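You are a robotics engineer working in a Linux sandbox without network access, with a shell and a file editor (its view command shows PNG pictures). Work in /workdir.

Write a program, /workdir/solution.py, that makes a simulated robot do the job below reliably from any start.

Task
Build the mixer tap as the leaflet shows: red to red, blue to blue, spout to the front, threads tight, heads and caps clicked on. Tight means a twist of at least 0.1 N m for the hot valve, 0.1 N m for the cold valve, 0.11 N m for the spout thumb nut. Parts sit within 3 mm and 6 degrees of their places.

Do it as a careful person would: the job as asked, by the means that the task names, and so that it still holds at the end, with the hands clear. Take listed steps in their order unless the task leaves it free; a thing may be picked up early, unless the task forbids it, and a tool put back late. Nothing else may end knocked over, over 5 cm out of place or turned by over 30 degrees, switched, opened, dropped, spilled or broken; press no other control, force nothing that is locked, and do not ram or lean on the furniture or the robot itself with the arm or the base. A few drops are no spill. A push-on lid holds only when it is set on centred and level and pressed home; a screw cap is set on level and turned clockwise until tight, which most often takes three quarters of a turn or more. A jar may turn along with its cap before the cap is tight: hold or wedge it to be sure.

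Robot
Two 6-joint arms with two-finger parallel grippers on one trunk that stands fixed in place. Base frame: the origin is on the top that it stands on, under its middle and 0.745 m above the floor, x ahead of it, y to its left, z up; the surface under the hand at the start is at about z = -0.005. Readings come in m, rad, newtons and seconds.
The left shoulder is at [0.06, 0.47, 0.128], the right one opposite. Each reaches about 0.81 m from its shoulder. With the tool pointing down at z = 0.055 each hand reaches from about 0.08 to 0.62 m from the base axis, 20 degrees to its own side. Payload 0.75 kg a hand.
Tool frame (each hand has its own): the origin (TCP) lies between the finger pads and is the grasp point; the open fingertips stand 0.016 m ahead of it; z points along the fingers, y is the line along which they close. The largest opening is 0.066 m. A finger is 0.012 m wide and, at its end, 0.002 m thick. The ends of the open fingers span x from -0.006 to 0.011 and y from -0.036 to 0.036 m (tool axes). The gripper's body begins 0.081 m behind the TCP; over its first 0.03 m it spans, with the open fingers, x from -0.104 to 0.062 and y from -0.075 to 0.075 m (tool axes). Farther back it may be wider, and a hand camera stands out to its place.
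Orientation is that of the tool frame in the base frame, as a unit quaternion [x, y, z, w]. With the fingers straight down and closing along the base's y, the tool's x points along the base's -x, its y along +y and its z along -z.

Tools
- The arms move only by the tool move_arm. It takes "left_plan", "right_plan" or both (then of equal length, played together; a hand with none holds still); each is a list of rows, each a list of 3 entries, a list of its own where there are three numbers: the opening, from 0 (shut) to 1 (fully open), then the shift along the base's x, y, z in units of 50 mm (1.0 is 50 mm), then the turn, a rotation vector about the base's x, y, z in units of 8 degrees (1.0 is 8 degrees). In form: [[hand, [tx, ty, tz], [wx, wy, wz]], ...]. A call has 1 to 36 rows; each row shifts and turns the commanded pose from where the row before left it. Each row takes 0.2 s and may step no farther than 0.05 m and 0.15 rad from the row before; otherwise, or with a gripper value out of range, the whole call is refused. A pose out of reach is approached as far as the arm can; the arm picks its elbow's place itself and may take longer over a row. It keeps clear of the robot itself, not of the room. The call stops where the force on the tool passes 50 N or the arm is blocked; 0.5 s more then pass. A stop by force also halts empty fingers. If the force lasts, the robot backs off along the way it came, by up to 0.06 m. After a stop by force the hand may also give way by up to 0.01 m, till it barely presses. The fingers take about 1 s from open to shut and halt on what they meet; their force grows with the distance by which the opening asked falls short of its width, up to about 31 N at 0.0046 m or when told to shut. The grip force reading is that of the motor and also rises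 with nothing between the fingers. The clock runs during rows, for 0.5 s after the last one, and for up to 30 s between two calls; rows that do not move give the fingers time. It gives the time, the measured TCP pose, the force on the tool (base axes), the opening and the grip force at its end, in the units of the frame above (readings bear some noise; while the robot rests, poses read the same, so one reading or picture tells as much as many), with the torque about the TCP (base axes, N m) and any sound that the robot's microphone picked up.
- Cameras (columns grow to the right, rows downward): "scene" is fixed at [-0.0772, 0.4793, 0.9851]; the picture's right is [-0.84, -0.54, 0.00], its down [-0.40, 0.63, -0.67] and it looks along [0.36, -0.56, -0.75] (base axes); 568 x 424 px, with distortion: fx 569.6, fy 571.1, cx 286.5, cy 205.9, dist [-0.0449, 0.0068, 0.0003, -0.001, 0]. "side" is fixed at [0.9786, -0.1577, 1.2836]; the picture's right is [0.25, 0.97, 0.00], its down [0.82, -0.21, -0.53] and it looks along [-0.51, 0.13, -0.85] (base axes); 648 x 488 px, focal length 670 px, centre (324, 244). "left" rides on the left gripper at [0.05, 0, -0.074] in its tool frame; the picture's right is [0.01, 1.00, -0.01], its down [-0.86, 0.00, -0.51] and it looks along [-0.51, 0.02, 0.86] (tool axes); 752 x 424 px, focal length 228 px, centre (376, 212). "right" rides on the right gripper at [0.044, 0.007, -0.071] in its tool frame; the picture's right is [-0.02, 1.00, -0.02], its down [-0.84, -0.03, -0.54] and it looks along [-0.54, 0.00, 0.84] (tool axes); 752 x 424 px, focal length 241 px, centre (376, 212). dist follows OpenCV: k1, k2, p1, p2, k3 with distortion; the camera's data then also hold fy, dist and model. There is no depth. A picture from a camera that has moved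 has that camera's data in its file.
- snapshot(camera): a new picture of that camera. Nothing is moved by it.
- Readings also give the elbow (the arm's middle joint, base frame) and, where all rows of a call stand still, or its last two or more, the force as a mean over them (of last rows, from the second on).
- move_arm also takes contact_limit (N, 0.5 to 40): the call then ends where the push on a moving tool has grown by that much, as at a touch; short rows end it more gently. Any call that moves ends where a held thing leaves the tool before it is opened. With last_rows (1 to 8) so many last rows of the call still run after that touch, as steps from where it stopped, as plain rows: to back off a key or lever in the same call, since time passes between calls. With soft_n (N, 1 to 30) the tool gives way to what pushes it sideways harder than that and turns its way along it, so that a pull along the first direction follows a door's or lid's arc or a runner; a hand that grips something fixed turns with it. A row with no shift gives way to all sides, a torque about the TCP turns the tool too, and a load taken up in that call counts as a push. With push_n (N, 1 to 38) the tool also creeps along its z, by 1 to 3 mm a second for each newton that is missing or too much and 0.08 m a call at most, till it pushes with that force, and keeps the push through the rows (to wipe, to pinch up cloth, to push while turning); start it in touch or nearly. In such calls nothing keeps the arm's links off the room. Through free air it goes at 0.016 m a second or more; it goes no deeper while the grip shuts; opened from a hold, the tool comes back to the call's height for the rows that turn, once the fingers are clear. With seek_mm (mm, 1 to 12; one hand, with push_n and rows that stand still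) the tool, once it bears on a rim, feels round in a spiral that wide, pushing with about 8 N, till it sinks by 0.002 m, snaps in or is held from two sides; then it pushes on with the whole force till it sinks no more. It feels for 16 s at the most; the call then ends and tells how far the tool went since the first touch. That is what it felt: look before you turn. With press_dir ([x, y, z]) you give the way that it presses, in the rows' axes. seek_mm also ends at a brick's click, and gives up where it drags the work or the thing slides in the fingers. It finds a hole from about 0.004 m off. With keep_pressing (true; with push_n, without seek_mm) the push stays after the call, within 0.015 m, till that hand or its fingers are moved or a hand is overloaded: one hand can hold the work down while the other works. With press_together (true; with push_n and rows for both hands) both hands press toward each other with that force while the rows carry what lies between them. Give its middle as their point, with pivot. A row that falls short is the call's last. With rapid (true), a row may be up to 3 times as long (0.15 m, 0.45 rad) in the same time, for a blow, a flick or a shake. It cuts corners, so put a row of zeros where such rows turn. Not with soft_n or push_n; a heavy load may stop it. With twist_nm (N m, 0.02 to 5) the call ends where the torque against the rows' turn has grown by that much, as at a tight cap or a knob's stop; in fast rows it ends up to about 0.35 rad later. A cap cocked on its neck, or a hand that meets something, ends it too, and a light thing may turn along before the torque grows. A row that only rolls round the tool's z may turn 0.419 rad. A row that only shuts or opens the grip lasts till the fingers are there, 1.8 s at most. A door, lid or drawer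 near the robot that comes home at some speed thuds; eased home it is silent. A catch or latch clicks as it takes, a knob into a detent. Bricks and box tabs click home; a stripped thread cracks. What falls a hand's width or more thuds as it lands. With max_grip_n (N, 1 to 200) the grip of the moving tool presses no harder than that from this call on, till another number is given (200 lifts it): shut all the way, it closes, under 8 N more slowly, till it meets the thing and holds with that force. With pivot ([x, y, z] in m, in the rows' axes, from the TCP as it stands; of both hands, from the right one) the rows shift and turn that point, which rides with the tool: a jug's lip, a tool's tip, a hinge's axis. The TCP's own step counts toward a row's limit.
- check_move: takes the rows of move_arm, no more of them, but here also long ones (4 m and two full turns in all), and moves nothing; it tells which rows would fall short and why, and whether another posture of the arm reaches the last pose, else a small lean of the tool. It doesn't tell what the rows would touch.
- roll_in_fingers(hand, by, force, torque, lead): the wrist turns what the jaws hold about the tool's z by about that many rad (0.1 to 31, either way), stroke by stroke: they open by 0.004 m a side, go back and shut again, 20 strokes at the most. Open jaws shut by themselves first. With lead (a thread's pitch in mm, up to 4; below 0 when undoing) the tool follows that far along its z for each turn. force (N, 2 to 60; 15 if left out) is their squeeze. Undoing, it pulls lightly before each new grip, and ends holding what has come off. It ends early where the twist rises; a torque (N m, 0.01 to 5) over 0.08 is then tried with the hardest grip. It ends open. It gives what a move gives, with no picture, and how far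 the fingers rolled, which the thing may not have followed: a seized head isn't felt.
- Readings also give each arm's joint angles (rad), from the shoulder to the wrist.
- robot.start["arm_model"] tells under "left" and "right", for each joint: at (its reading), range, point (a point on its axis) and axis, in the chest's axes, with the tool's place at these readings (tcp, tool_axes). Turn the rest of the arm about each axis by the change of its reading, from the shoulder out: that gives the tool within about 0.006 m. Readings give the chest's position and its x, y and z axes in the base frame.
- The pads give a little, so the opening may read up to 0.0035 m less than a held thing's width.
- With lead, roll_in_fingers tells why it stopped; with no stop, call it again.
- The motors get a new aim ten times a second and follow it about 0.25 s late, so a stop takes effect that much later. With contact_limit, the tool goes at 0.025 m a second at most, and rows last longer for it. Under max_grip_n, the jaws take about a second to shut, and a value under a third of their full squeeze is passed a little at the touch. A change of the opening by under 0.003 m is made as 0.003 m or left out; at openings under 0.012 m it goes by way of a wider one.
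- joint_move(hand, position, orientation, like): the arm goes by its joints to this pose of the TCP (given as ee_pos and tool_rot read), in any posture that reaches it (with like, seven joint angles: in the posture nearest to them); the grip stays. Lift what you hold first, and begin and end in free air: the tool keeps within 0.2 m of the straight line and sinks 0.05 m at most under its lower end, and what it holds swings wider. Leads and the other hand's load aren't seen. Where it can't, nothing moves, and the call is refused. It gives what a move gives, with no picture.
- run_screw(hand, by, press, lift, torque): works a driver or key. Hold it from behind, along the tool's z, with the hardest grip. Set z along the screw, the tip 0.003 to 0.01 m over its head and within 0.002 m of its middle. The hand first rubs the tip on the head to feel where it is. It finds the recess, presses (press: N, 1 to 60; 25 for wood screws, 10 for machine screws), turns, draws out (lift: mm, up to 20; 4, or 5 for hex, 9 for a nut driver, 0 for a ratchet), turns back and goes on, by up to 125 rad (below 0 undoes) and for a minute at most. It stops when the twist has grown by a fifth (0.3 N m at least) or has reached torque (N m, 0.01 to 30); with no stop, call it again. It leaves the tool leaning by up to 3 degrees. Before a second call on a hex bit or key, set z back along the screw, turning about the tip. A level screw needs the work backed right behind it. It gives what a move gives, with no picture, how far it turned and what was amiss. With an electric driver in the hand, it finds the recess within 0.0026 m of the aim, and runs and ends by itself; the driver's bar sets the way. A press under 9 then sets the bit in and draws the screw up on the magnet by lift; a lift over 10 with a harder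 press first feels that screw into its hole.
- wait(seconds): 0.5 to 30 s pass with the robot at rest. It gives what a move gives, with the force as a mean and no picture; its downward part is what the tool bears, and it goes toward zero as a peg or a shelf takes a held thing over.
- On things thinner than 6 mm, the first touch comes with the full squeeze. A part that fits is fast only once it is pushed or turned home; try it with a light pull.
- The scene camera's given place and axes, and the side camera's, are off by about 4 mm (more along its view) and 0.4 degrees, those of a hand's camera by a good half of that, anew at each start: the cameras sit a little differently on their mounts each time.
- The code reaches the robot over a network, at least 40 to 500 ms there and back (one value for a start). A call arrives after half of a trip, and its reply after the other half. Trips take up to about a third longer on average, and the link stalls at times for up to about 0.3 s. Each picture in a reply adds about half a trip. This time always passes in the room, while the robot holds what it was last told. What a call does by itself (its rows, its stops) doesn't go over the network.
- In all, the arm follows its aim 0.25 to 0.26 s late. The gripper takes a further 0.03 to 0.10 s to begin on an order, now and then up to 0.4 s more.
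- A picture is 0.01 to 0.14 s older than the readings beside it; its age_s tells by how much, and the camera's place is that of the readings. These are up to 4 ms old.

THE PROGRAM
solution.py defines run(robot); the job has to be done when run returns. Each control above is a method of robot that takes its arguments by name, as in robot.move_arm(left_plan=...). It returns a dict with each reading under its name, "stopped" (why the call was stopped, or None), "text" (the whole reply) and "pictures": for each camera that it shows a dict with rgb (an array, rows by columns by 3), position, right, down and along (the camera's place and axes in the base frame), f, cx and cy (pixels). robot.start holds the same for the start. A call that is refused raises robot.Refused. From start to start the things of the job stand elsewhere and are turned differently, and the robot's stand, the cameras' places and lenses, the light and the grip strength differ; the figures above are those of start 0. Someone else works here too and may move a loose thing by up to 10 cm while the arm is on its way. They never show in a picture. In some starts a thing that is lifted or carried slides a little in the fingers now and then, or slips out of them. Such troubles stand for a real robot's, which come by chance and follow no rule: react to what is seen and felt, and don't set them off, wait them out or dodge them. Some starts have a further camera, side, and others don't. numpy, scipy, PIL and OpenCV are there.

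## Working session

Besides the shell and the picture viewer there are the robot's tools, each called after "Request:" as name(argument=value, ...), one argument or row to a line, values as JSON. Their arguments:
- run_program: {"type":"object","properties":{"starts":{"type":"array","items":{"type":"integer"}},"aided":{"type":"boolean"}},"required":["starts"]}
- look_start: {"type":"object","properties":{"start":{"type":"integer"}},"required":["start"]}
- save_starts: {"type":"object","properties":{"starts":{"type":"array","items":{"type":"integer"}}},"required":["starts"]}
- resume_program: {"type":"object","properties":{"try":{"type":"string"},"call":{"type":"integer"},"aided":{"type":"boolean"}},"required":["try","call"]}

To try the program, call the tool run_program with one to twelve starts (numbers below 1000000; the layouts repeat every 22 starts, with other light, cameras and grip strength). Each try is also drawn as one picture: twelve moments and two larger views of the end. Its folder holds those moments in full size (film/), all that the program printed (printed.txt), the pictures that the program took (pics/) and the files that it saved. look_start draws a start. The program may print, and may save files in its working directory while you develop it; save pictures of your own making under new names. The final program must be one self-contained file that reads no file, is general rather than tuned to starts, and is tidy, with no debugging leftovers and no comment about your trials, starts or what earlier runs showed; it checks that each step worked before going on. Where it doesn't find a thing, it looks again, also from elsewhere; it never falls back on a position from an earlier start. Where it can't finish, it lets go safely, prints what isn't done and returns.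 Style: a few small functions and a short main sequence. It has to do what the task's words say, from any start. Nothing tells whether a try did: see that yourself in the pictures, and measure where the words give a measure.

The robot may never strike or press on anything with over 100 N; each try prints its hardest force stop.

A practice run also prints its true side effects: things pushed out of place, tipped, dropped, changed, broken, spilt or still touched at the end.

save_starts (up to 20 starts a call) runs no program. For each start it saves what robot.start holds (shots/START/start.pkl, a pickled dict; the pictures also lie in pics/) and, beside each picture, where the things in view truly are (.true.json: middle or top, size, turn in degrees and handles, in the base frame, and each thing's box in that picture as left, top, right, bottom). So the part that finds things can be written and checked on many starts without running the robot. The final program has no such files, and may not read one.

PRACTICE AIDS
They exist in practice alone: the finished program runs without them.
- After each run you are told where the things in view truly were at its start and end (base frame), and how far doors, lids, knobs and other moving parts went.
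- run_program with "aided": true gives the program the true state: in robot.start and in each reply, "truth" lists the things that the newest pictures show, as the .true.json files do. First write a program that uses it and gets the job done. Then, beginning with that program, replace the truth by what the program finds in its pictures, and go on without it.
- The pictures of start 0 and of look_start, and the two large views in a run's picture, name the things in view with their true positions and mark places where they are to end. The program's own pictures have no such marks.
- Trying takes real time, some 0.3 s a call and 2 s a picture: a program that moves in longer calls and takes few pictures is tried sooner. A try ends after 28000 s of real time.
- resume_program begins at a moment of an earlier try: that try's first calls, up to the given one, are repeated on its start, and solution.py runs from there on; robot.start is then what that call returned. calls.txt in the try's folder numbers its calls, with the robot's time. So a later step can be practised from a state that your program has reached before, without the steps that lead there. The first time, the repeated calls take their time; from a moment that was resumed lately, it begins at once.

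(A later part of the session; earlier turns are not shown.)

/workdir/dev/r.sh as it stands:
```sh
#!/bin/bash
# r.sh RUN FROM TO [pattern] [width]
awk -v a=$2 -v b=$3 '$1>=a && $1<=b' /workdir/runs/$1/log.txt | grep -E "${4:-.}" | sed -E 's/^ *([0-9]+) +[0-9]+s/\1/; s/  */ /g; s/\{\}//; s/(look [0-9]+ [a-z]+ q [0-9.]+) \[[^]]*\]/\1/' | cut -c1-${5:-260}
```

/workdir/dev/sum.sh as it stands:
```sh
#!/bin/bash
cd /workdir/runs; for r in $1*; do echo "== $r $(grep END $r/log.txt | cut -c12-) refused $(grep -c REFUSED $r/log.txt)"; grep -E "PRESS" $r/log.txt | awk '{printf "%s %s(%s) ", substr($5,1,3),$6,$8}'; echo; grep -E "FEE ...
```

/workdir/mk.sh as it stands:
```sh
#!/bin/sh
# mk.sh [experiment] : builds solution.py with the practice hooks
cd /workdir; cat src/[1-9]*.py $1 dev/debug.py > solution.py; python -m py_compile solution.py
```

```bash
cd /workdir && sed -n 33,68p src/70_work.py; cat dev/debug.py
```

```text
    return min(options, key=by_score, default=(np.inf, PARKED))


def grasps(part):
    """Poses of the part in the fingers that are worth trying."""
    if part.aside:
        upright = spin(Y, -0.65 * min(lean(part.pose), 33 * DEG))  # so that the inner finger clears the peg
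        return [pose((2.5, 0, -part.depth), Z * turn * DEG) @ DOWN @ upright @ pose(-part.handle) for turn in (-90, 90)]
    if part.shape.tubes and part.toppled:
        return [pose((2.5, 0, -5), Y * tilt * DEG) @ DOWN @ spin(Z, turn) @ spin(X, roll * DEG) @ spin(Y, -21 * DEG) @ pose(-part.handle)
                for tilt, turn, roll in product(range(-40, 41, 20), (0, np.pi), (-45, 45))]
    poses = [pose((2.5, 0, -part.depth), Y * tilt * DEG) @ DOWN @ pose(-part.handle, Z * turn * DEG)
             for tilt in range(-170, 181, 10) if abs(abs(tilt) - lean(part.pose) / DEG) < 55
             for turn in range(0, 360 if part.shape.tubes else 1, 15)]
    return [T for T in poses if distance(gripper(part.width + 16), [(Shape(tubes=part.shape.tubes), T)]).min() > 6.5]


def plan(bench, part, goal, rise):
    """The least awkward way to pick a part up and put it at the goal: cost, arm, grasp and the joint angles to pick with."""
    T, options = part.pose, [(np.inf, None, None, None)]
    if not part.shape.tubes:
        T = T @ spin(Z, np.arctan2(T[2, 1], T[2, 0])) if lean(T) > 10 * DEG else pose(T[:3, 3])
    for arm, in_hand in product(bench.arms, grasps(part)):
        cost, q = stance(arm, part, T, in_hand, 30)
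        cost += 6 * abs(lean(DOWN @ in_hand) - lean(T)) / part.depth ** 0.5
        if cost < min(options, key=by_score)[0]:
            options.append((cost + stance(arm, part, goal, in_hand, rise + 10)[0], arm, in_hand, q))
    return min(options, key=by_score)


def stops(bench, part):
    """Some poses in which to put a part down on clear ground: between the arms, and to either side."""
    ground, known = np.mgrid[-330.0:130:10, -400:401:10, :1].reshape(3, -1).T, bench.obstacles(part)
    ground[:, 2] = floor(ground)
    level = np.ptp(floor(ground[:, None] + RING[::9] * 35), axis=1) == 0
    ground = ground[level & (distance(ground[:, None] + RING[::9] * 30 + Z * 30, known).min(1) > 29)]


# ================= practice only
import pickle, time, traceback
np.set_printoptions(precision=1, suppress=True, linewidth=220)
_LOG = open('log.txt', 'w'); _T0 = time.time(); _N = dict(pic=0, call=0, t=0); _TRUTH = {}; _MOVES = []
def log(*a): print('%4d %5.0fs' % (_N['call'], _N['t']), *a, file=_LOG, flush=True)
def P6(T): t = twist(T); return '[%.1f %.1f %.1f | %.1f %.1f %.1f]' % (*t[:3], *t[3:] / DEG)
def PA(T): return 'none' if T is None else '[%.1f %.1f %.1f lean %.1f to %.0f]' % (*T[:3, 3], lean(T) / DEG, np.arctan2(T[1, 2], T[0, 2]) / DEG)
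_B=[]; _CK=open('ck.pkl','wb')
def resumed(robot, run, call):
    f=open('/workdir/runs/%s/ck.pkl'%run,'rb')
    while True:
        c=pickle.load(f)
        if c[0]==call: break
    b=Bench(robot,kit()); b.state,b.spread=c[1:3]; _N['call']=call
    for a,d in zip(b.arms,c[3]):
        vars(a).update(d); a.load=None if a.load is None else b.parts[a.load]
    for p,d in zip(b.parts,c[4]): p.pose,p.in_hand=d[:2]
    return b
class Spy:
    def __init__(s, r): s._r = r; s.start = r.start; s.Refused = r.Refused
    def __getattr__(s, n):
        def f(**k):
            if _B:
                b=_B[0]; pickle.dump((_N['call'], b.state, b.spread, [{k:(b.parts.index(v) if k=='load' and v else v) for k,v in vars(a).items() if k not in('bench','reply')} for a in b.arms], [(p.pose,p.in_hand,p.seat) for p in b.parts]), _CK); _CK.flush()
            _N['call'] += 1
            try: r = getattr(s._r, n)(**k)
            except s.Refused as e: _N['call'] -= 1; log('REFUSED', n, e); raise
            odd = [l for l in r['text'].split('\n') if not l.startswith(('time_s', 'left_', 'right_', 'chest', 'stops so far', 'left joints allow', 'right joints allow'))]
            _N['t'] = r.get('time_s', _N['t'])
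            if (odd or r['stopped']) and n != 'snapshot' or 'heard' in r['text']: log('   !', n, odd)
            if n == 'snapshot': _TRUTH['t'] = r.get('truth'); _TRUTH['pic'] = r['pictures'][k['camera']]
            return r
        return f
def wrapm(cls, name):
    def deco(f):
        g = globals() if cls is None else None
        old = g[name] if g else getattr(cls, name)
        new = lambda *a, **k: f(old, *a, **k)
        if g: g[name] = new
        else: setattr(cls, name, new)
    return deco
@wrapm(View, 'track')
def _(old, v, b, o, T, S):
    r = old(v, b, o, T, S); v.info = (inv(T) @ r[0], r[2]); return r
@wrapm(Arm, 'look')
def _(old, a):
    v = old(a); _N['pic'] += 1; v.n = _N['pic']; v.truth = _TRUTH['t']
    pic = dict(_TRUTH['pic']); pic['rgb'] = cv2.imencode('.jpg', pic['rgb'][:, :, ::-1], [cv2.IMWRITE_JPEG_QUALITY, 98, cv2.IMWRITE_JPEG_SAMPLING_FACTOR, cv2.IMWRITE_JPEG_SAMPLING_FACTOR_444])[1]
    pickle.dump(dict(pic=pic, T=v.T, clear=np.packbits(v.clear), located=v.located, truth=v.truth, state=a.bench.state.copy(), tool=a.tool(), arm=a.name, q=a.q,
                     opening=a.opening, poses=[p.pose for p in a.bench.parts]), open('v%03d.pkl' % v.n, 'wb'))
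    log('  look', v.n, a.name, 'q %.2f' % v.info[1], P6(v.info[0]), 'tool', a.tool()[:3, 3])
    return v
_run = run
def run(robot):
    pickle.dump({k: v for k, v in robot.start.items() if k != 'pictures'}, open('start.pkl', 'wb'))
    try: _run(Spy(robot))
    except Exception: log('CRASH', traceback.format_exc())
    finally: pickle.dump(_MOVES, open('moves.pkl', 'wb')); log('END real %.0f s, cpu %.0f s' % (time.time() - _T0, time.process_time()))
def true_board(truth):
    b=[t for t in truth if t['name']=='mixer body'][0];s=b['size'][0]/.2338
    return np.array([b['centre'][0]*1e3,b['centre'][1]*1e3,b['centre'][2]*1e3-75.2*s,(b['yaw']+90)*DEG,s])
def tell(word):
    T = _TRUTH.get('t') or []
    if any(t['name'] == 'mixer body' for t in T): _TRUTH['b'] = true_board(T)
    for t in T:
        if t['name'].endswith(word) and 'b' in _TRUTH:
            c = on_board(_TRUTH['b'], pose(np.array(t['centre']) * 1e3))[:3, 3]
            log('  TRUE', t['name'], c, 'foot %.1f' % (c[2] - t['size'][2] * 500 / _TRUTH['b'][4]), 'tilt', t['tilt'], 'yaw', t['yaw'], {k: v for k, v in t.items() if k not in ('name', 'centre', 'size', 'yaw', 'tilt', 'foot_top_z', 'box')})
@wrapm(View, 'track')
def _(old, v, *a):
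    r = old(v, *a); _TRUTH['q0'] = _TRUTH.get('q', 0); _TRUTH['q'] = r[2]; _TRUTH.setdefault('qs', []).append(r[2]); return r
@wrapm(None, 'plan')
def _(old, *a):
    r = old(*a); _TRUTH.setdefault('costs', []).append(round(r[0], 1)); return r
@wrapm(None, 'route')
def _(old, b, p):
    t = time.time(); _TRUTH['costs'] = []; T = p.pose; r = old(b, p); log('PLAN', p.name, PA(T), 'cost', *_TRUTH['costs'], r[0].name, 'hand', PA(DOWN @ r[1]), 'q', r[2], 'to', PA(r[3]), '%.1fs' % (time.time() - t)); return r
def tel(part, label='TRUE'):
    T = _TRUTH.get('t') or []; tell('xx')
    if 'b' not in _TRUTH: return
    at = (part.seat if part.pose is None else part.pose)[:2, 3]; word = part.name.split()[-1]
    C = [(on_board(_TRUTH['b'], pose(np.array(t['centre']) * 1e3))[:3, 3], t) for t in T if t['name'].endswith(word) and (not part.colour or t['name'][:3] == part.name[:3])]
    if C:
        c, t = min(C, key=lambda c: norm(c[0][:2] - at)); log(label, part.name, c, 'foot %.1f' % (c[2] - t['size'][2] * 500 / _TRUTH['b'][4]), 'tilt', t['tilt'], 'yaw %.0f' % (t['yaw'] + 90 - _TRUTH['b'][3] / DEG))
@wrapm(None, 'install')
def _(old, b, p):
    r = old(b, p); log('DONE' if r else 'FAILED', p.name); tel(p, 'FINAL'); return r
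@wrapm(None, 'move')
def _(old, b, p):
    try: old(b, p)
    finally: tel(p)
@wrapm(None, 'identify')
def _(old, b, p, places, views, turns):
    t = time.time(); r = old(b, p, places, views, turns); log('IDENT', p.name, len(places), len(turns), '%.2f' % r[0], PA(r[1]), '%.0fs' % (time.time() - t)); return r
@wrapm(None, 'search')
def _(old, b, p):
    old(b, p); log('FOUND', p.name, PA(p.pose))
@wrapm(None, 'bear_on')
def _(old, b, p, *a):
    _TRUTH['f'] = 0; r = old(b, p, *a); log('PRESS', p.name, '%.1f' % r, 'F %.0f' % _TRUTH['f'], b.sounds); return r
@wrapm(None, 'bearing_of')
def _(old, a, p):
    r = old(a, p); log('BEARING %.1f' % (r / DEG)); tel(p); return r
_print = print
def print(*a, **k):
    _print(*a, **k)
    if not k: log('SAY', *a)
@wrapm(None, 'sight')
def _(old, a, p, *r):
    T = p.pose
    try: return old(a, p, *r)
    finally: log('  sight', PA(T), '->', PA(p.pose), 'q %.2f' % max(_TRUTH['qs'][-4 - 2 * int(r[1]):]), p.name); note(a, p, T if p.pose is None else p.pose)
def note(a, p, T):
    f = 'v%03d.pkl' % _N['pic']; d = pickle.load(open(f, 'rb')); d['poses'][a.bench.parts.index(p)] = T; pickle.dump(d, open(f, 'wb'))
@wrapm(None, 'inspect')
def _(old, a, p, *r):
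    T = p.in_hand
    try: return old(a, p, *r)
    finally:
        log('  inspect', PA(DOWN @ T), '->', PA(DOWN @ p.in_hand), 'q %.2f %.2f' % (_TRUTH['q0'], _TRUTH['q']), 'open %.1f' % a.opening, 'at', PA(a.tool() @ p.in_hand))
        note(a, p, a.tool() @ p.in_hand)
_TRAIL = []
@wrapm(Arm, 'nudge')
def _(old, a, *r, **k):
    q0, a0, l0 = a.q, a.aim, a.sag.copy(); x = old(a, *r, **k); _TRAIL.append(a.tool()[:3, 3]); _MOVES.append((a.side, _N['call'], q0, a0, a.aim, a.q, l0)); return x
@wrapm(Arm, 'creep')
def _(old, a, g, *r, **k):
    _TRAIL[:] = [a.tool()[:3, 3]]; x = old(a, g, *r, **k); log('  creep', ' | '.join('%.1f %.1f %.1f' % tuple(p - g) for p in _TRAIL)); return x
@wrapm(Arm, 'grip')
def _(old, a, *r, **k):
    old(a, *r, **k); log('  grip', '%.1f' % r[0], k, '-> %.1f' % a.opening, a.reply[a.name + '_gripper_force'], 'tool', a.tool()[:3, 3], 'scale %.3f' % a.bench.state[4])
@wrapm(Arm, 'sink')
def _(old, a, h, *r, **k):
    g = h; _TRAIL[:] = [a.tool()[:3, 3]]; x = old(a, h, *r, **k); log('  sink', ' | '.join('%.1f %.1f %.1f' % tuple(p - g) for p in _TRAIL)); return x
@wrapm(Bench, '__init__')
def _(old, b, *r):
    old(b, *r); _B[:] = [b]
_ROLL = []; _K = open('k.txt', 'w')
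@wrapm(Arm, 'play')
def _(old, a, aims, **k):
    d = aims[-1] - a.aim; old(a, aims, **k)
    _TRUTH['f'] = max(_TRUTH.get('f', 0), a.force[2]); print(a.side, *np.r_[a.q, a.aim, a.force, a.torque].round(5), file=_K, flush=True)
    if not d[:5].any() and d[5]: _ROLL.append('%.0f' % (100 * a.torque[2]))
    elif _ROLL: log('ROLL', ' '.join(_ROLL)); _ROLL.clear()
@wrapm(Arm, 'feel_round')
def _(old, a, T, s):
    n = _N['call']; r = old(a, T, s); log('  FEEL', r, _N['call'] - n, a.tool()[:3, 3] - T); return r
@wrapm(View, 'gleam')
def _(old, v, p):
    r = old(v, p); log('GLEAM %.2f' % r); return r
```

```bash
cd /workdir && ./mk.sh && ls runs | tail -20 && df -h /workdir | tail -1
```

```text
048_start40
048_start42
048_start43
048_start47
049_start48
049_start49
049_start50
049_start51
049_start52
049_start53
050_start1
050_start15
050_start4
050_start9
051_start55
051_start56
051_start58
051_start60
051_start68
051_start79
/dev/vda        252G   13G   70G  15% /
```

Request:
run_program(
  starts=[63,71,74,70,77,82],
  aided=true,
)

```text
start 63: the program ran to its end; ended at 1835 s after 1406 calls; force stops 0; side effects: none; picture: runs/052_start63/film.png
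truly, at the start (base frame, m): valve seal middle [0.195, 0.021, 0.019], turned -95.0 degrees; valve shroud middle [0.283, 0.098, 0.02], turned 10.0 degrees; valve seal middle [0.214, -0.183, 0.019], turned 99.0 degrees; valve shroud middle [0.335, -0.241, 0.02], turned 111.0 degrees; spout bearing middle [0.281, -0.343, 0.019], turned 99.0 degrees; swivel spout middle [0.409, -0.067, 0.04], turned 6.0 degrees; hot valve middle [0.287, 0.196, 0.021], turned 82.0 degrees; hot tap head middle [0.385, 0.115, 0.025], turned -132.0 degrees; hot index cap middle [0.208, -0.114, 0.016], turned -63.0 degrees; cold valve middle [0.389, -0.322, 0.021], turned -86.0 degrees; cold tap head middle [0.429, -0.204, 0.025], turned -180.0 degrees; cold index cap middle [0.228, -0.034, 0.016], turned -73.0 degrees; spout thumb nut middle [0.205, -0.337, 0.018], turned 89.0 degrees; mixer body middle [0.307, -0.072, 0.085], turned -85.0 degrees; mixer tap board middle [0.307, -0.072, 0.02], turned -85.0 degrees
truly, at the end (base frame, m): valve seal middle [0.299, 0.019, 0.107], turned -177.0 degrees; valve shroud middle [0.298, 0.019, 0.121], turned -5.0 degrees; valve seal middle [0.315, -0.164, 0.107], turned 69.0 degrees; valve shroud middle [0.314, -0.165, 0.121], turned -160.0 degrees; spout bearing middle [0.307, -0.072, 0.102], turned 130.0 degrees; swivel spout middle [0.235, -0.079, 0.136], turned -84.0 degrees; hot valve middle [0.298, 0.019, 0.124], turned -84.0 degrees; hot tap head middle [0.298, 0.019, 0.149], turned -147.0 degrees; hot index cap middle [0.298, 0.019, 0.168], turned 13.0 degrees; cold valve middle [0.315, -0.164, 0.124], turned -7.0 degrees; cold tap head middle [0.315, -0.164, 0.149], turned 165.0 degrees; cold index cap middle [0.315, -0.164, 0.168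], turned 168.0 degrees; spout thumb nut middle [0.306, -0.072, 0.155], turned 150.0 degrees
The tap is built.

start 71: the program ran to its end; ended at 2336 s after 1398 calls; force stops 0; side effects: none; picture: runs/052_start71/film.png
truly, at the start (base frame, m): valve seal middle [0.244, 0.048, 0.021], turned -101.0 degrees; valve shroud middle [0.365, 0.117, 0.022], turned -178.0 degrees; valve seal middle [0.247, -0.146, 0.021], turned -97.0 degrees; valve shroud middle [0.303, -0.197, 0.022], turned -98.0 degrees; spout bearing middle [0.299, -0.303, 0.021], turned -107.0 degrees; swivel spout middle [0.439, -0.05, 0.041], turned 1.0 degrees; hot valve middle [0.292, 0.113, 0.023], turned 12.0 degrees; hot tap head middle [0.418, 0.15, 0.027], turned 61.0 degrees; hot index cap middle [0.266, -0.013, 0.018], turned -164.0 degrees; cold valve middle [0.463, -0.386, 0.012], turned -108.0 degrees; cold tap head middle [0.425, -0.206, 0.027], turned -119.0 degrees; cold index cap middle [0.246, -0.08, 0.018], turned -11.0 degrees; spout thumb nut middle [0.377, -0.291, 0.02], turned 49.0 degrees; mixer body middle [0.342, -0.047, 0.084], turned -89.0 degrees; mixer tap board middle [0.342, -0.047, 0.022], turned -89.0 degrees
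truly, at the end (base frame, m): valve seal middle [0.341, 0.04, 0.104], turned -15.0 degrees; valve shroud middle [0.34, 0.041, 0.118], turned 33.0 degrees; valve seal middle [0.343, -0.134, 0.104], turned -135.0 degrees; valve shroud middle [0.343, -0.134, 0.118], turned 113.0 degrees; spout bearing middle [0.342, -0.047, 0.1], turned -77.0 degrees; swivel spout middle [0.274, -0.049, 0.132], turned -88.0 degrees; hot valve middle [0.34, 0.04, 0.121], turned -84.0 degrees; hot tap head middle [0.34, 0.04, 0.144], turned 47.0 degrees; hot index cap middle [0.34, 0.04, 0.162], turned 16.0 degrees; cold tap head middle [0.343, -0.134, 0.144], turned -89.0 degrees; cold index cap middle [0.343, -0.134, 0.162], turned -68.0 degrees; spout thumb nut middle [0.342, -0.047, 0.15], turned 107.0 degrees
The tap is built.

start 74: the program ran to its end; ended at 2357 s after 1535 calls; force stops 0; side effects: none; picture: runs/052_start74/film.png
truly, at the start (base frame, m): valve seal middle [0.24, 0.063, 0.018], turned -98.0 degrees; valve shroud middle [0.331, 0.141, 0.019], turned -123.0 degrees; valve seal middle [0.254, -0.14, 0.018], turned 82.0 degrees; valve shroud middle [0.356, -0.22, 0.019], turned 55.0 degrees; spout bearing middle [0.314, -0.302, 0.018], turned -59.0 degrees; swivel spout middle [0.45, -0.031, 0.039], turned 4.0 degrees; hot valve middle [0.491, 0.235, 0.01], turned 47.0 degrees; hot tap head middle [0.452, -0.218, 0.024], turned 76.0 degrees; hot index cap middle [0.249, -0.085, 0.015], turned 15.0 degrees; cold valve middle [0.417, -0.344, 0.012], turned -134.0 degrees; cold tap head middle [0.415, 0.133, 0.024], turned -126.0 degrees; cold index cap middle [0.243, -0.014, 0.015], turned 156.0 degrees; spout thumb nut middle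 [0.228, -0.252, 0.017], turned -11.0 degrees; mixer body middle [0.348, -0.032, 0.084], turned -86.0 degrees; mixer tap board middle [0.348, -0.032, 0.019], turned -86.0 degrees; mixer tap leaflet middle [0.614, -0.021, 0.128], turned -86.0 degrees
truly, at the end (base frame, m): valve seal middle [0.34, 0.057, 0.105], turned -103.0 degrees; valve shroud middle [0.34, 0.058, 0.119], turned 88.0 degrees; valve seal middle [0.351, -0.125, 0.105], turned 63.0 degrees; valve shroud middle [0.351, -0.126, 0.119], turned 131.0 degrees; spout bearing middle [0.346, -0.034, 0.101], turned -29.0 degrees; swivel spout middle [0.275, -0.039, 0.134], turned -86.0 degrees; hot valve middle [0.34, 0.057, 0.123], turned 88.0 degrees; hot tap head middle [0.34, 0.057, 0.147], turned -73.0 degrees; hot index cap middle [0.34, 0.057, 0.166], turned 29.0 degrees; cold valve middle [0.351, -0.125, 0.123], turned 122.0 degrees; cold tap head middle [0.351, -0.125, 0.147], turned -36.0 degrees; cold index cap middle [0.351, -0.125, 0.166], turned 125.0 degrees; spout thumb nut middle [0.346, -0.034, 0.153], turned 86.0 degrees
hot valve: the fingers do not reach round it
hot valve: the fingers do not reach round it
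The tap is built.

start 70: the program ran to its end; ended at 1778 s after 1401 calls; force stops 0; side effects: none; picture: runs/052_start70/film.png
truly, at the start (base frame, m): valve seal middle [0.216, 0.036, 0.013], turned -85.0 degrees; valve shroud middle [0.289, 0.111, 0.014], turned 132.0 degrees; valve seal middle [0.229, -0.158, 0.013], turned 80.0 degrees; valve shroud middle [0.316, -0.254, 0.014], turned 98.0 degrees; spout bearing middle [0.289, -0.312, 0.013], turned 84.0 degrees; swivel spout middle [0.417, -0.053, 0.033], turned 4.0 degrees; hot valve middle [0.18, 0.173, 0.015], turned 146.0 degrees; hot tap head middle [0.375, 0.126, 0.019], turned -84.0 degrees; hot index cap middle [0.222, -0.081, 0.011], turned 12.0 degrees; cold valve middle [0.403, -0.382, 0.004], turned -77.0 degrees; cold tap head middle [0.419, -0.203, 0.019], turned 12.0 degrees; cold index cap middle [0.214, -0.029, 0.011], turned -88.0 degrees; spout thumb nut middle [0.291, -0.388, 0.0], turned -151.0 degrees; mixer body middle [0.32, -0.055, 0.076], turned -86.0 degrees; mixer tap board middle [0.32, -0.055, 0.014], turned -86.0 degrees
truly, at the end (base frame, m): valve seal middle [0.312, 0.034, 0.097], turned -175.0 degrees; valve shroud middle [0.311, 0.034, 0.11], turned -18.0 degrees; valve seal middle [0.323, -0.141, 0.097], turned 55.0 degrees; valve shroud middle [0.323, -0.141, 0.11], turned 97.0 degrees; spout bearing middle [0.318, -0.054, 0.092], turned 114.0 degrees; swivel spout middle [0.249, -0.058, 0.125], turned -86.0 degrees; hot valve middle [0.312, 0.034, 0.113], turned 178.0 degrees; hot tap head middle [0.312, 0.034, 0.138], turned -100.0 degrees; hot index cap middle [0.312, 0.034, 0.156], turned 27.0 degrees; cold valve middle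 [0.323, -0.141, 0.113], turned -61.0 degrees; cold tap head middle [0.323, -0.141, 0.137], turned 42.0 degrees; cold index cap middle [0.323, -0.141, 0.155], turned -117.0 degrees; spout thumb nut middle [0.317, -0.054, 0.143], turned -71.0 degrees
The tap is built.

start 77: the program ran to its end; ended at 2233 s after 1469 calls; force stops 0; side effects: none; picture: runs/052_start77/film.png
truly, at the start (base frame, m): valve seal middle [0.163, 0.037, 0.017], turned -97.0 degrees; valve shroud middle [0.33, 0.115, 0.018], turned 86.0 degrees; valve seal middle [0.169, -0.17, 0.017], turned 84.0 degrees; valve shroud middle [0.234, -0.246, 0.018], turned -156.0 degrees; spout bearing middle [0.226, -0.336, 0.017], turned 87.0 degrees; swivel spout middle [0.374, -0.066, 0.038], turned 2.0 degrees; hot valve middle [0.153, 0.169, 0.019], turned -174.0 degrees; hot tap head middle [0.361, 0.064, 0.023], turned -24.0 degrees; hot index cap middle [0.166, -0.018, 0.014], turned 59.0 degrees; cold valve middle [0.206, -0.408, 0.007], turned 10.0 degrees; cold tap head middle [0.381, -0.236, 0.023], turned 9.0 degrees; cold index cap middle [0.18, -0.118, 0.014], turned -87.0 degrees; spout thumb nut middle [0.388, -0.313, 0.016], turned -148.0 degrees; mixer body middle [0.27, -0.064, 0.084], turned -88.0 degrees; mixer tap board middle [0.27, -0.064, 0.018], turned -88.0 degrees; mixer tap leaflet middle [0.527, -0.051, 0.126], turned -90.0 degrees
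truly, at the end (base frame, m): valve seal middle [0.266, 0.027, 0.106], turned 160.0 degrees; valve shroud middle [0.266, 0.027, 0.12], turned 55.0 degrees; valve seal middle [0.271, -0.159, 0.106], turned 59.0 degrees; valve shroud middle [0.27, -0.159, 0.12], turned -142.0 degrees; spout bearing middle [0.269, -0.067, 0.101], turned 118.0 degrees; swivel spout middle [0.196, -0.067, 0.135], turned -89.0 degrees; hot valve middle [0.266, 0.027, 0.123], turned 145.0 degrees; hot tap head middle [0.266, 0.027, 0.148], turned -99.0 degrees; hot index cap middle [0.266, 0.027, 0.168], turned 105.0 degrees; cold valve middle [0.271, -0.159, 0.123], turned -68.0 degrees; cold tap head middle [0.271, -0.159, 0.148], turned 23.0 degrees; cold index cap middle [0.271, -0.159, 0.168], turned -163.0 degrees; spout thumb nut middle [0.269, -0.066, 0.154], turned -76.0 degrees
cold shroud: it is not where it should be
The tap is built.

start 82: the simulator could not run this start; take another
```

```bash
cd /workdir/dev && ./sum.sh 052 2>&1 | cut -c1-260 | head -70
```

```text
== 052_start63  END real 3622 s, cpu 177 s refused 1
sea -0.5(26) sea 0.7(22) val 1.5(20) val 1.5(19) hea 0.7(28) hea 0.9(25) cap 0.1(13) cap -0.1(13) nut 0.1(20) 
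6:72 1:32 8:68 1:86 11:36 1:53 se 3.8 se 4.6 va 6.6 va 4.3 sh 1.8 sh 1.3 he 1.1 he 1.0 ca 2.5 ca 1.9 be 1.0 sp 2.2 nu 1.1 
== 052_start70  END real 3372 s, cpu 168 s refused 1
sea -0.2(26) sea 0.7(24) val 1.8(20) val 1.6(19) hea 1.0(19) hea 0.7(11) cap 0.5(13) cap 0.1(11) nut 1.0(20) 
 527   676s   FEEL True 4 [ 1.  -0.2  5. ]
12:111 1:34 11:72 1:98 10:73 1:77 se 3.1 se 3.3 va 4.3 va 5.0 sh 1.6 sh 0.9 he 1.0 he 0.8 ca 1.9 ca 1.3 be 0.8 sp 2.1 nu 1.2 
== 052_start71  END real 4439 s, cpu 170 s refused 2
sea 0.6(22) sea 0.2(25) val 1.9(18) val 1.3(18) hea 0.9(28) hea 1.0(29) cap -0.2(28) cap -0.2(21) nut -0.1(19) 
2:105 1:46 3:36 1:50 6:69 1:72 se 3.1 se 3.0 va 7.6 va 4.6 sh 1.2 sh 1.9 he 0.7 he 0.8 ca 1.9 ca 1.2 be 0.7 sp 2.6 nu 1.1 
== 052_start74  END real 4546 s, cpu 267 s refused 4
sea 0.3(22) sea 0.4(24) val 1.8(19) val 1.7(19) hea 0.8(23) hea 1.1(23) cap 0.2(22) cap -0.4(23) nut -0.2(20) 
 269   414s SAY hot valve: the fingers do not reach round it
 292   478s SAY hot valve: the fingers do not reach round it
 977  1531s   FEEL True 16 [ 2.  -1.   9.5]
10:88 1:103 11:108 1:124 10:70 1:85 se 3.6 se 3.9 va 11.2 va 11.6 va 19.2 va 4.7 va 6.2 sh 1.3 sh 1.3 he 2.2 he 3.0 ca 2.1 ca 1.6 be 1.2 sp 3.8 nu 1.8 
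== 052_start77  END real 4220 s, cpu 190 s refused 3
sea -0.8(23) sea -0.6(24) val 1.0(19) val 0.4(18) hea 0.5(24) hea -0.2(25) cap -0.3(20) cap -0.9(16) nut -1.0(19) 
 307   470s   FEEL True 24 [-0.2 -1.1  2.7]
 502   779s    ! move_arm ['right hand out of reach, approached as far as the arm can: row 12 (row 12: joint 5 at its end (1 is at the shoulder); shor
 503   784s    ! move_arm ['right hand out of reach, approached as far as the arm can: row 16 (row 16: joint 5 at its end (1 is at the shoulder); shor
 739  1147s SAY cold shroud: it is not where it should be
 792  1226s FOUND cold shroud [44.7 -214.3 -0.1 lean 0.0 to -171]
10:98 1:64 11:35 1:45 14:60 1:82 se 3.4 se 3.2 va 4.5 va 6.2 sh 0.9 sh 1.1 sh 1.0 he 1.2 he 0.7 ca 1.3 ca 1.4 be 0.8 sp 1.6 nu 0.9 
```

```bash
cd /workdir/dev && ./r.sh 052_start74 235 400 'PLAN|sight|creep|grip|TRUE|SAY|inspect|sink|REFUSED' 300 | head -50
```

```text
243 creep 0.7 -0.2 8.6 | 1.2 0.0 7.0 | 0.3 0.6 3.4 | -0.2 -0.1 0.2
252 PLAN hot valve [139.1 275.2 9.3 lean 103.6 to -50] cost 11.2 9.6 6.0 2.3 2.3 2.5 2.6 3.4 6.7 2.9 2.5 3.3 2.3 2.3 2.5 2.8 4.5 1240.0 1238.1 1237.1 1236.9 1236.8 1236.8 1237.0 1237.6 left hand [22.6 0.0 1.6 lean 80.0 to 180] q [-0.6 0.9 0.9 -2.8 -1.6 0.1] to [0.0 90.0 88.4 lean 0.0 to 0] 17.1s
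259 sight [139.1 275.2 9.3 lean 103.6 to -50] -> [139.8 274.4 9.4 lean 103.8 to -50] q 0.64 hot valve
261 sight [139.8 274.4 9.4 lean 103.8 to -50] -> [140.0 274.3 9.6 lean 103.6 to -50] q 0.58 hot valve
267 creep -1.6 -1.5 10.2 | -1.3 -1.5 8.4 | -1.1 -1.5 8.2 | -1.1 -1.6 8.0 | -1.1 -1.6 8.0
269 grip 0.0 {'max_grip_n': 200} -> 25.8 32.8 tool [153.9 257.7 6.9] scale 1.014
269 TRUE hot valve [157.4 250.9 1.5] foot -28.4 tilt 103 yaw 131
269 SAY hot valve: the fingers do not reach round it
272 grip 41.8  -> 41.8 0.0 tool [154.5 257.5 6.8] scale 1.014
275 grip 66.0  -> 66.0 0.0 tool [158.9 248.5 39.2] scale 1.014
276 sight [140.0 274.3 9.6 lean 103.6 to -50] -> [141.3 271.2 11.8 lean 106.7 to -49] q 0.65 hot valve
276 PLAN hot valve [141.3 271.2 11.8 lean 106.7 to -49] cost 11.6 7.2 6.4 1.8 2.2 1.9 4.5 2.0 2.6 2.4 4.5 5.4 7.8 2.7 2.0 2.6 3.6 1.8 2.2 1.9 2.3 2.0 2.6 2.6 5.9 1232.5 1230.6 1229.6 1229.4 1229.3 1229.3 1229.5 1230.0 left hand [-27.6 0.0 10.4 lean 100.0 to 0] q [-0.6 0.7 1.3 0.3 1.3 0.1] to [0.0 90
282 sight [141.3 271.2 11.8 lean 106.7 to -49] -> [139.0 273.0 11.7 lean 106.7 to -49] q 0.68 hot valve
284 sight [139.0 273.0 11.7 lean 106.7 to -49] -> [138.9 273.1 11.6 lean 106.8 to -48] q 0.65 hot valve
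290 creep -1.0 -1.1 8.8 | -1.2 -0.8 7.4 | -1.2 -0.8 7.5 | -1.2 -0.9 7.4 | -1.2 -0.9 7.5
292 grip 0.0 {'max_grip_n': 200} -> 26.2 33.3 tool [156.7 253.9 5.6] scale 1.014
292 TRUE hot valve [158.2 248.9 0.5] foot -29.4 tilt 105 yaw 130
292 SAY hot valve: the fingers do not reach round it
295 grip 42.2  -> 42.0 0.1 tool [157.3 254. 5.5] scale 1.014
298 grip 66.0  -> 66.0 0.1 tool [155.1 250.6 30.9] scale 1.014
299 sight [138.9 273.1 11.6 lean 106.8 to -48] -> [138.7 274.9 11.2 lean 106.7 to -46] q 0.67 hot valve
299 PLAN hot valve [138.7 274.9 11.2 lean 106.7 to -46] cost 19.2 15.3 6.4 2.3 3.8 2.3 2.5 4.4 2.4 2.6 2.7 4.6 5.3 10.0 3.2 3.1 2.4 2.6 4.3 2.3 3.8 2.2 2.3 2.3 2.4 2.6 2.9 3.0 6.4 1236.0 1234.9 1233.9 1233.7 1233.6 1233.6 1233.7 1234.3 left hand [19.6 0.0 18.8 lean 120.0 to 180] q [-0.5 0.5 1.6 -0.1
305 sight [138.7 274.9 11.2 lean 106.7 to -46] -> [139.5 274.9 10.5 lean 107.4 to -47] q 0.76 hot valve
307 sight [139.5 274.9 10.5 lean 107.4 to -47] -> [140.0 274.5 10.4 lean 107.2 to -47] q 0.79 hot valve
311 creep 1.0 0.3 9.5 | 0.4 0.6 5.9 | 0.5 0.0 3.1 | 0.5 0.0 0.4
313 grip 0.0 {'max_grip_n': 200} -> 31.5 33.1 tool [155.6 257.6 -3.5] scale 1.014
315 inspect [19.5 -0.0 18.6 lean 119.9 to 180] -> [19.3 -0.2 18.2 lean 119.5 to 179] q 0.76 0.76 open 31.5 at [138.7 276.2 48.9 lean 107.7 to -48]
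320 inspect [19.3 -0.2 18.2 lean 119.5 to 179] -> [19.3 -0.2 18.5 lean 119.6 to 179] q 0.75 0.73 open 31.5 at [37.5 259.7 53.8 lean 88.7 to 180]
324 creep 1.8 -0.5 10.1 | 1.0 -0.4 6.4 | -0.0 0.3 3.7 | 0.2 0.2 -0.2
325 inspect [19.3 -0.2 18.5 lean 119.6 to 179] -> [19.3 -0.1 18.5 lean 119.8 to 179] q 0.83 0.73 open 31.5 at [35.7 260.0 21.0 lean 88.5 to -180]
340 creep 0.2 -0.0 4.3 | -0.3 0.7 2.1 | -0.6 0.7 0.9 | -0.6 0.7 0.9 | -0.6 0.7 0.9 | -0.5 0.6 0.9 | -0.4 0.1 0.8 | -0.4 0.1 0.8 | -0.3 -0.1 0.9 | -0.3 -0.2 0.9 | -0.1 -0.3 0.9 | 0.0 -0.3 0.9 | 0.1 -0.5 0.9 | 0.2 -0.5 0.9 | 0.3 -0.6 0.9
345 sink 0.5 -0.9 1.4 | 0.4 -0.9 1.4 | 0.4 -0.9 1.4 | 0.4 -1.0 1.4 | 0.5 -1.1 1.5 | 0.5 -1.1 1.5
347 grip 47.3  -> 47.3 0.1 tool [ 9.7 259.2 11.7] scale 1.014
349 sight [36.0 259.0 17.3 lean 88.1 to -180] -> [26.6 257.5 22.3 lean 106.3 to 179] q 0.70 hot valve
349 TRUE hot valve [ -1.7 257.1 12.3] foot -17.6 tilt 105 yaw -1
349 PLAN hot valve [26.6 257.5 17.3 lean 106.3 to 179] cost 4.7 left hand [22.6 0.0 1.6 lean 80.0 to 180] q [-0.9 0.1 2.2 0.7 0.7 -1.5] to [0.0 90.0 88.4 lean 0.0 to 0] 1.2s
353 sight [26.6 257.5 17.3 lean 106.3 to 179] -> [26.1 257.5 21.3 lean 107.6 to 179] q 0.58 hot valve
355 sight [26.1 257.5 21.3 lean 107.6 to 179] -> [26.0 257.6 21.4 lean 107.2 to 179] q 0.61 hot valve
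361 creep 0.6 -1.0 9.2 | 0.5 -0.1 5.2 | -0.4 1.4 2.9 | -0.9 1.5 -0.7 | -0.4 0.5 -2.0 | -0.2 0.5 -1.5
363 grip 0.0 {'max_grip_n': 200} -> 29.4 32.6 tool [ 6.4 258.3 8.2] scale 1.014
365 inspect [23.5 -0.2 2.9 lean 80.4 to 180] -> [23.5 -0.2 2.7 lean 79.8 to 180] q 0.64 0.64 open 29.4 at [25.1 257.4 66.3 lean 106.4 to 179]
370 inspect [23.5 -0.2 2.7 lean 79.8 to 180] -> [23.2 -0.3 2.8 lean 79.0 to 179] q 0.61 0.61 open 29.4 at [1.9 88.8 130.7 lean 0.8 to -146]
374 creep 0.3 -0.2 5.8 | -0.0 1.0 1.8 | -0.0 0.9 0.6 | -0.0 0.6 -0.3
375 inspect [23.2 -0.3 2.8 lean 79.0 to 179] -> [23.3 -0.2 2.9 lean 79.2 to 180] q 0.76 0.56 open 29.4 at [-0.2 90.7 103.2 lean 0.4 to -47]
377 creep -0.2 0.7 4.8 | 0.0 -0.8 2.3 | 0.1 -0.5 0.5
380 sink 0.1 -0.5 10.5 | 0.1 -0.3 7.4 | -0.0 -0.3 3.2 | -0.1 -0.4 0.4
382 grip 45.4  -> 45.4 0.1 tool [ 6.8 92.3 112.6] scale 1.014
384 sight [-0.0 89.4 88.8 lean 0.3 to 43] -> [-0.7 89.4 89.1 lean 0.7 to 54] q 0.61 hot valve
384 TRUE hot valve [ 0.4 89.6 117.4] foot 87.5 tilt 0 yaw 210
395 creep 0.7 -0.4 8.7 | 0.4 0.2 4.4 | 0.6 -0.2 1.4 | 0.3 0.4 -0.1
```

```bash
cd /workdir/dev && ./r.sh 052_start77 480 530 'PLAN|sight|creep|grip|TRUE|SAY|inspect|sink|REFUSED|!' 330 | head -30; grep REFUSED ../runs/052*/log.txt | cut -c1-330 | head -12
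```

```text
483 PLAN cold valve [-86.0 -307.5 7.8 lean 104.3 to -58] cost 6.2 right hand [17.0 0.0 -10.4 lean 50.0 to 180] q [-0.3 0.2 2.5 -2.6 -1.3 0.3] to [0.0 -90.0 88.4 lean 0.0 to 0] 1.2s
490 sight [-86.0 -307.5 7.8 lean 104.3 to -58] -> [-86.2 -307.6 8.0 lean 104.5 to -59] q 0.53 cold valve
492 sight [-86.2 -307.6 8.0 lean 104.5 to -59] -> [-85.8 -308.4 8.3 lean 104.4 to -59] q 0.51 cold valve
497 creep 0.6 -0.1 8.3 | 0.4 -0.1 5.4 | -0.4 -0.2 2.1 | -1.6 0.1 -0.1 | 0.1 0.1 0.2
499 grip 0.0 {'max_grip_n': 200} -> 29.9 32.3 tool [ -76.3 -324.1 0.6] scale 1.031
501 inspect [16.9 0.0 -10.6 lean 49.5 to -180] -> [17.3 0.5 -10.8 lean 50.4 to -179] q 0.52 0.48 open 29.9 at [-87.3 -308.5 53.8 lean 104.8 to -58]
502 ! move_arm ['right hand out of reach, approached as far as the arm can: row 12 (row 12: joint 5 at its end (1 is at the shoulder); short by 0.008 m and 0.0 rad)']
502 REFUSED joint_move it found no way there; nothing moved
503 ! move_arm ['right hand out of reach, approached as far as the arm can: row 16 (row 16: joint 5 at its end (1 is at the shoulder); short by 0.005 m and 0.0 rad)']
504 REFUSED joint_move it found no way there; nothing moved
509 inspect [17.3 0.5 -10.8 lean 50.4 to -179] -> [17.0 -0.3 -11.6 lean 49.8 to 180] q 0.46 0.47 open 29.9 at [-0.8 -90.9 127.8 lean 1.6 to 32]
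513 creep 1.0 0.7 8.3 | 0.1 -0.1 5.1 | -0.1 -0.3 2.0 | 0.1 -0.4 -0.2
514 inspect [17.0 -0.3 -11.6 lean 49.8 to 180] -> [17.1 -0.3 -11.7 lean 49.7 to 180] q 0.63 0.47 open 29.9 at [0.3 -90.5 103.1 lean 0.4 to -121]
516 creep 0.3 -0.5 4.7 | -0.1 -0.1 1.1 | 0.2 0.0 0.4
519 sink 0.2 -0.0 10.4 | -0.1 -0.3 5.6 | -0.8 -0.3 2.2 | -0.5 -0.0 -0.6
521 grip 45.9  -> 45.9 0.0 tool [ -2.8 -90.2 108.4] scale 1.031
523 sight [-0.5 -90.0 87.8 lean 0.5 to -133] -> [0.9 -90.0 88.9 lean 0.5 to -178] q 0.67 cold valve
523 TRUE cold valve [ -0.2 -89.9 117.7] foot 87.8 tilt 0 yaw 60
../runs/052_start63/log.txt:1063  1376s REFUSED joint_move it found no way there; nothing moved
../runs/052_start70/log.txt:1047  1316s REFUSED joint_move it found no way there; nothing moved
../runs/052_start71/log.txt:1081  1797s REFUSED joint_move it found no way there; nothing moved
../runs/052_start71/log.txt:1082  1802s REFUSED joint_move it found no way there; nothing moved
../runs/052_start74/log.txt: 948  1487s REFUSED joint_move it found no way there; nothing moved
../runs/052_start74/log.txt:1187  1827s REFUSED joint_move it found no way there; nothing moved
../runs/052_start74/log.txt:1188  1831s REFUSED joint_move it found no way there; nothing moved
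../runs/052_start74/log.txt:1189  1835s REFUSED joint_move it found no way there; nothing moved
../runs/052_start77/log.txt: 502   779s REFUSED joint_move it found no way there; nothing moved
../runs/052_start77/log.txt: 504   786s REFUSED joint_move it found no way there; nothing moved
../runs/052_start77/log.txt:1118  1698s REFUSED joint_move it found no way there; nothing moved
```

```bash
cd /workdir/dev && ./r.sh 051_start56 1340 1400 'PLAN|sight|creep|grip|TRUE|SAY|inspect|sink|REFUSED|!|look' 300 | head -50
```

```text
1343 look 182 left q 0.68 tool [ 53.3 314.2 198.8]
1346 look 183 left q 0.74 tool [114. 173.5 195.2]
1352 look 184 right q 0.69 tool [ -28.4 -124. 199.5]
1355 look 185 right q 0.69 tool [-137.9 -185.6 200.9]
1358 look 186 right q 0.65 tool [-100.8 -304.8 202.2]
1362 look 187 right q 0.69 tool [ 53.4 -312.1 197.8]
1365 look 188 right q 0.73 tool [ 112.8 -173.6 199.1]
1369 look 189 right q 0.70 tool [ -97.9 -208.2 97.7]
1373 look 190 right q 0.77 tool [ -98. -208.1 96.8]
1378 look 191 right q 0.74 tool [ -97.4 -207.5 97.2]
1378 TRUE thumb nut [ -55.2 -143. 9.7] foot 0.9 tilt 0 yaw 12
1378 PLAN thumb nut [-2.2 10.1 137.4 lean 15.1 to 126] cost 1.3 1.6 1.3 2.2 3.4 1.7 1.8 right hand [0.4 0.0 -2.5 lean 20.0 to 180] q [ 1.1 0.7 0.9 -0.6 1.8 -1.4] to [-230.0 70.0 -12.0 lean 0.0 to 0] 13.1s
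1384 look 192 right q 0.68 tool [-15.6 26.4 185.4]
1384 sight [-2.2 10.1 137.4 lean 15.1 to 126] -> none q 0.41 thumb nut
1384 TRUE thumb nut [ -55.2 -143. 9.7] foot 0.9 tilt 0 yaw 12
1384 SAY thumb nut: it is not where it should be
1387 grip 66.0  -> 66.0 0.1 tool [-15.9 25.9 183.4] scale 1.022
1394 look 193 left q 0.75 tool [-11. 109.9 199.5]
1397 look 194 left q 0.64 tool [-118.6 171.4 200. ]
1400 look 195 left q 0.67 tool [-100.4 304.7 200.3]
```

```bash
cd /workdir/dev && cat c.py | head -50
```

```text
from d2 import *
# c.py zoom half run:view:part ... : crops round a part with its model
K=kit();L=[];z=int(sys.argv[1]);h=int(sys.argv[2])
for a in sys.argv[3:]:
    *r,n,i=a.split(':');run=r[0] if r else run;i=int(i)
    v=loadv(run,int(n));T=v.d['poses'][i];T=K[i].seat if T is None else T
    u,w=v.pixels(apply(inv(v.T),apply(T,Z*K[i].hold))).astype(int)
    L.append(draw(v,[(v.edges([(K[i].shape,T)],FIXED,pose(),6),pose())],z,(u-h,w-h,u+h,w+h),run+':'+n))
grid(L,max(1,1510//L[0].shape[1]) if len(L)*L[0].shape[1]>1510 else len(L))
```

```bash
cd /workdir/dev && ./r.sh 051_start56 1290 1480 'PLAN|sight|grip|TRUE|SAY|inspect|sink|REFUSED|!|IDENT|FOUND' 220 | head -50; grep -n "IDENT" ../runs/051_start56/log.txt | head -14 | cut -c1-140
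```

```text
1293 inspect [5.9 0.0 -15.7 lean 20.2 to -180] -> [5.6 -0.1 -15.1 lean 20.4 to -180] q 0.63 0.65 open 36.4 at [99.5 64.2 38.7 lean 1.0 to -54]
1294 REFUSED joint_move it found no way there; nothing moved
1295 REFUSED joint_move it found no way there; nothing moved
1300 inspect [5.6 -0.1 -15.1 lean 20.4 to -180] -> [5.8 -0.0 -14.9 lean 20.6 to -180] q 0.65 0.66 open 36.4 at [-101.4 1.1 296.5 lean 0.7 to 29]
1302 inspect [5.8 -0.0 -14.9 lean 20.6 to -180] -> [6.2 -0.0 -15.3 lean 20.7 to -180] q 0.68 0.68 open 36.4 at [-1.6 1.0 169.9 lean 0.4 to -2]
1306 inspect [6.2 -0.0 -15.3 lean 20.7 to -180] -> [6.2 -0.0 -15.3 lean 20.7 to -180] q 0.71 0.71 open 36.4 at [-0.1 -0.7 139.6 lean 0.3 to 83]
1318 sink -0.3 -0.2 40.2 | -0.4 0.1 36.4 | -0.3 -0.0 32.6 | -0.6 -0.2 28.0 | -0.6 -0.3 24.1 | -0.5 -0.3 20.2 | -0.4 -0.3 16.8 | -0.4 -0.1 13.7 | -0.6 -0.3 11.3 | -0.4 -0.2 8.4 | -0.5 0.1 7.1
1320 grip 52.4  -> 52.4 0.0 tool [ -0.1 0.1 118.2] scale 1.022
1322 sight [-0.3 0.5 101.7 lean 1.3 to -126] -> [-0.3 0.4 94.4 lean 0.4 to 179] q 0.75 spout
1322 TRUE spout [-70.4 -1.7 125.1] foot 92.3 tilt 2 yaw 1
1328 TRUE spout [-70.4 -1.7 125.1] foot 92.3 tilt 2 yaw 1
1365 IDENT thumb nut 1 86 0.29 [-60.8 -152.4 15.7 lean 88.7 to -61] 1s
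1365 IDENT thumb nut 1 86 0.00 none 1s
1365 IDENT thumb nut 1 86 0.00 none 1s
1365 IDENT thumb nut 1 86 0.37 [-97.9 -215.9 12.6 lean 63.1 to 91] 1s
1365 IDENT thumb nut 1 86 0.00 none 1s
1365 IDENT thumb nut 1 86 0.29 [-59.9 87.5 16.9 lean 88.0 to -0] 1s
1365 IDENT thumb nut 1 86 0.35 [-120.5 179.5 16.5 lean 88.1 to -180] 1s
1365 IDENT thumb nut 1 86 0.23 [-125.0 -285.0 0.0 lean 0.0 to 0] 1s
1365 IDENT thumb nut 1 86 0.19 [-150.8 110.7 4.0 lean 87.9 to 105] 1s
1378 IDENT thumb nut 1 86 0.00 none 2s
1378 FOUND thumb nut [-2.2 10.1 137.4 lean 15.1 to 126]
1378 TRUE thumb nut [ -55.2 -143. 9.7] foot 0.9 tilt 0 yaw 12
1378 PLAN thumb nut [-2.2 10.1 137.4 lean 15.1 to 126] cost 1.3 1.6 1.3 2.2 3.4 1.7 1.8 right hand [0.4 0.0 -2.5 lean 20.0 to 180] q [ 1.1 0.7 0.9 -0.6 1.8 -1.4] to [-230.0 70.0 -12.0 lean 0.0 to 0] 13.1s
1384 sight [-2.2 10.1 137.4 lean 15.1 to 126] -> none q 0.41 thumb nut
1384 TRUE thumb nut [ -55.2 -143. 9.7] foot 0.9 tilt 0 yaw 12
1384 SAY thumb nut: it is not where it should be
1387 grip 66.0  -> 66.0 0.1 tool [-15.9 25.9 183.4] scale 1.022
1425 IDENT thumb nut 1 86 0.27 [-61.6 -153.9 16.3 lean 88.6 to -61] 1s
1425 IDENT thumb nut 1 86 0.00 none 1s
1425 IDENT thumb nut 1 86 0.26 [-58.5 74.5 16.8 lean 88.4 to -0] 1s
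1425 IDENT thumb nut 1 86 0.25 [-24.4 -292.4 16.3 lean 88.2 to -90] 1s
1425 IDENT thumb nut 1 86 0.22 [-119.8 103.6 16.4 lean 88.1 to -180] 1s
1425 IDENT thumb nut 1 86 0.33 [-91.6 -215.4 14.5 lean 89.4 to 90] 1s
1425 IDENT thumb nut 1 86 0.35 [-104.9 174.2 16.3 lean 88.0 to 179] 1s
1425 IDENT thumb nut 1 86 0.22 [150.3 -272.7 13.6 lean 88.6 to -180] 1s
1425 IDENT thumb nut 1 86 0.00 none 1s
1425 IDENT thumb nut 1 86 0.30 [-154.7 -267.6 13.1 lean 86.6 to 0] 1s
1440 IDENT thumb nut 1 86 0.39 [-56.4 -141.8 -0.3 lean 0.0 to -117] 2s
1440 FOUND thumb nut [-56.4 -141.8 -0.3 lean 0.0 to -117]
1440 TRUE thumb nut [ -55.2 -143. 9.7] foot 0.9 tilt 0 yaw 12
1440 PLAN thumb nut [-56.4 -141.8 -0.3 lean 0.0 to -117] cost 2.6 right hand [0.4 0.0 -2.5 lean 20.0 to 180] q [0.6 0.1 2.3 0.5 0.6 1.9] to [0.0 0.0 142.1 lean 0.0 to 0] 1.4s
1444 sight [-56.4 -141.8 -0.3 lean 0.0 to -117] -> [-56.8 -142.1 -0.2 lean 0.0 to 0] q 0.73 thumb nut
1446 sight [-56.8 -142.1 -0.2 lean 0.0 to 0] -> [-56.9 -142.1 -0.1 lean 0.0 to 0] q 0.75 thumb nut
1453 grip 0.0 {'max_grip_n': 200} -> 33.1 32.7 tool [ -57. -140.7 2.6] scale 1.022
1455 inspect [2.2 -0.0 -2.0 lean 20.2 to 180] -> [1.6 0.0 -1.9 lean 20.2 to -180] q 0.64 0.65 open 33.1 at [-58.7 -142.7 42.8 lean 0.3 to 47]
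1459 inspect [1.6 0.0 -1.9 lean 20.2 to -180] -> [1.5 0.1 -1.9 lean 20.1 to -180] q 0.66 0.64 open 33.1 at [-0.5 1.0 179.5 lean 0.3 to 112]
1462 inspect [1.5 0.1 -1.9 lean 20.1 to -180] -> [1.5 0.1 -1.9 lean 20.1 to -180] q 0.69 0.65 open 33.1 at [1.1 -0.1 152.6 lean 0.2 to 75]
1465 sink 0.5 0.1 6.1 | 0.2 -0.4 4.1 | 0.0 -0.1 0.4
1467 grip 49.1  -> 49.2 0.0 tool [ -0.8 0. 144.6] scale 1.022
11:  36    48s IDENT hot head 16 1 0.72 [6.4 160.0 -0.8 lean 0.1 to -179] 2s
12:  36    48s IDENT cold head 16 1 0.62 [80.4 138.9 -0.6 lean 0.1 to 122] 2s
13:  36    48s IDENT hot cap 16 1 0.89 [-100.3 31.9 -0.9 lean 0.0 to 61] 2s
14:  36    48s IDENT cold cap 16 1 0.78 [-108.2 -19.7 -0.9 lean 0.0 to -12] 2s
15:  36    48s IDENT hot valve 16 72 0.56 [-50.0 240.3 20.3 lean 105.1 to -95] 23s
16:  36    48s IDENT cold valve 16 72 0.41 [-222.9 -253.3 8.1 lean 103.9 to -38] 12s
17:  36    48s IDENT hot shroud 16 1 0.67 [6.0 -183.6 -0.8 lean 0.0 to -51] 5s
18:  36    48s IDENT cold shroud 16 1 0.62 [94.9 -158.1 0.0 lean 0.1 to -120] 5s
19:  36    48s IDENT thumb nut 16 1 0.36 [-179.7 -267.4 -13.1 lean 0.0 to 24] 5s
20:  36    48s IDENT cold valve 16 72 0.40 [-223.3 -253.2 8.3 lean 106.3 to -38] 12s
21:  36    48s IDENT thumb nut 16 1 0.21 [-125.0 -285.0 0.0 lean 0.0 to 0] 3s
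230: 547   798s IDENT cold valve 1 73 0.42 [-223.5 -253.3 7.1 lean 103.7 to -38] 3s
231: 547   798s IDENT cold valve 1 73 0.00 none 0s
232: 547   798s IDENT cold valve 1 73 0.00 none 0s
```

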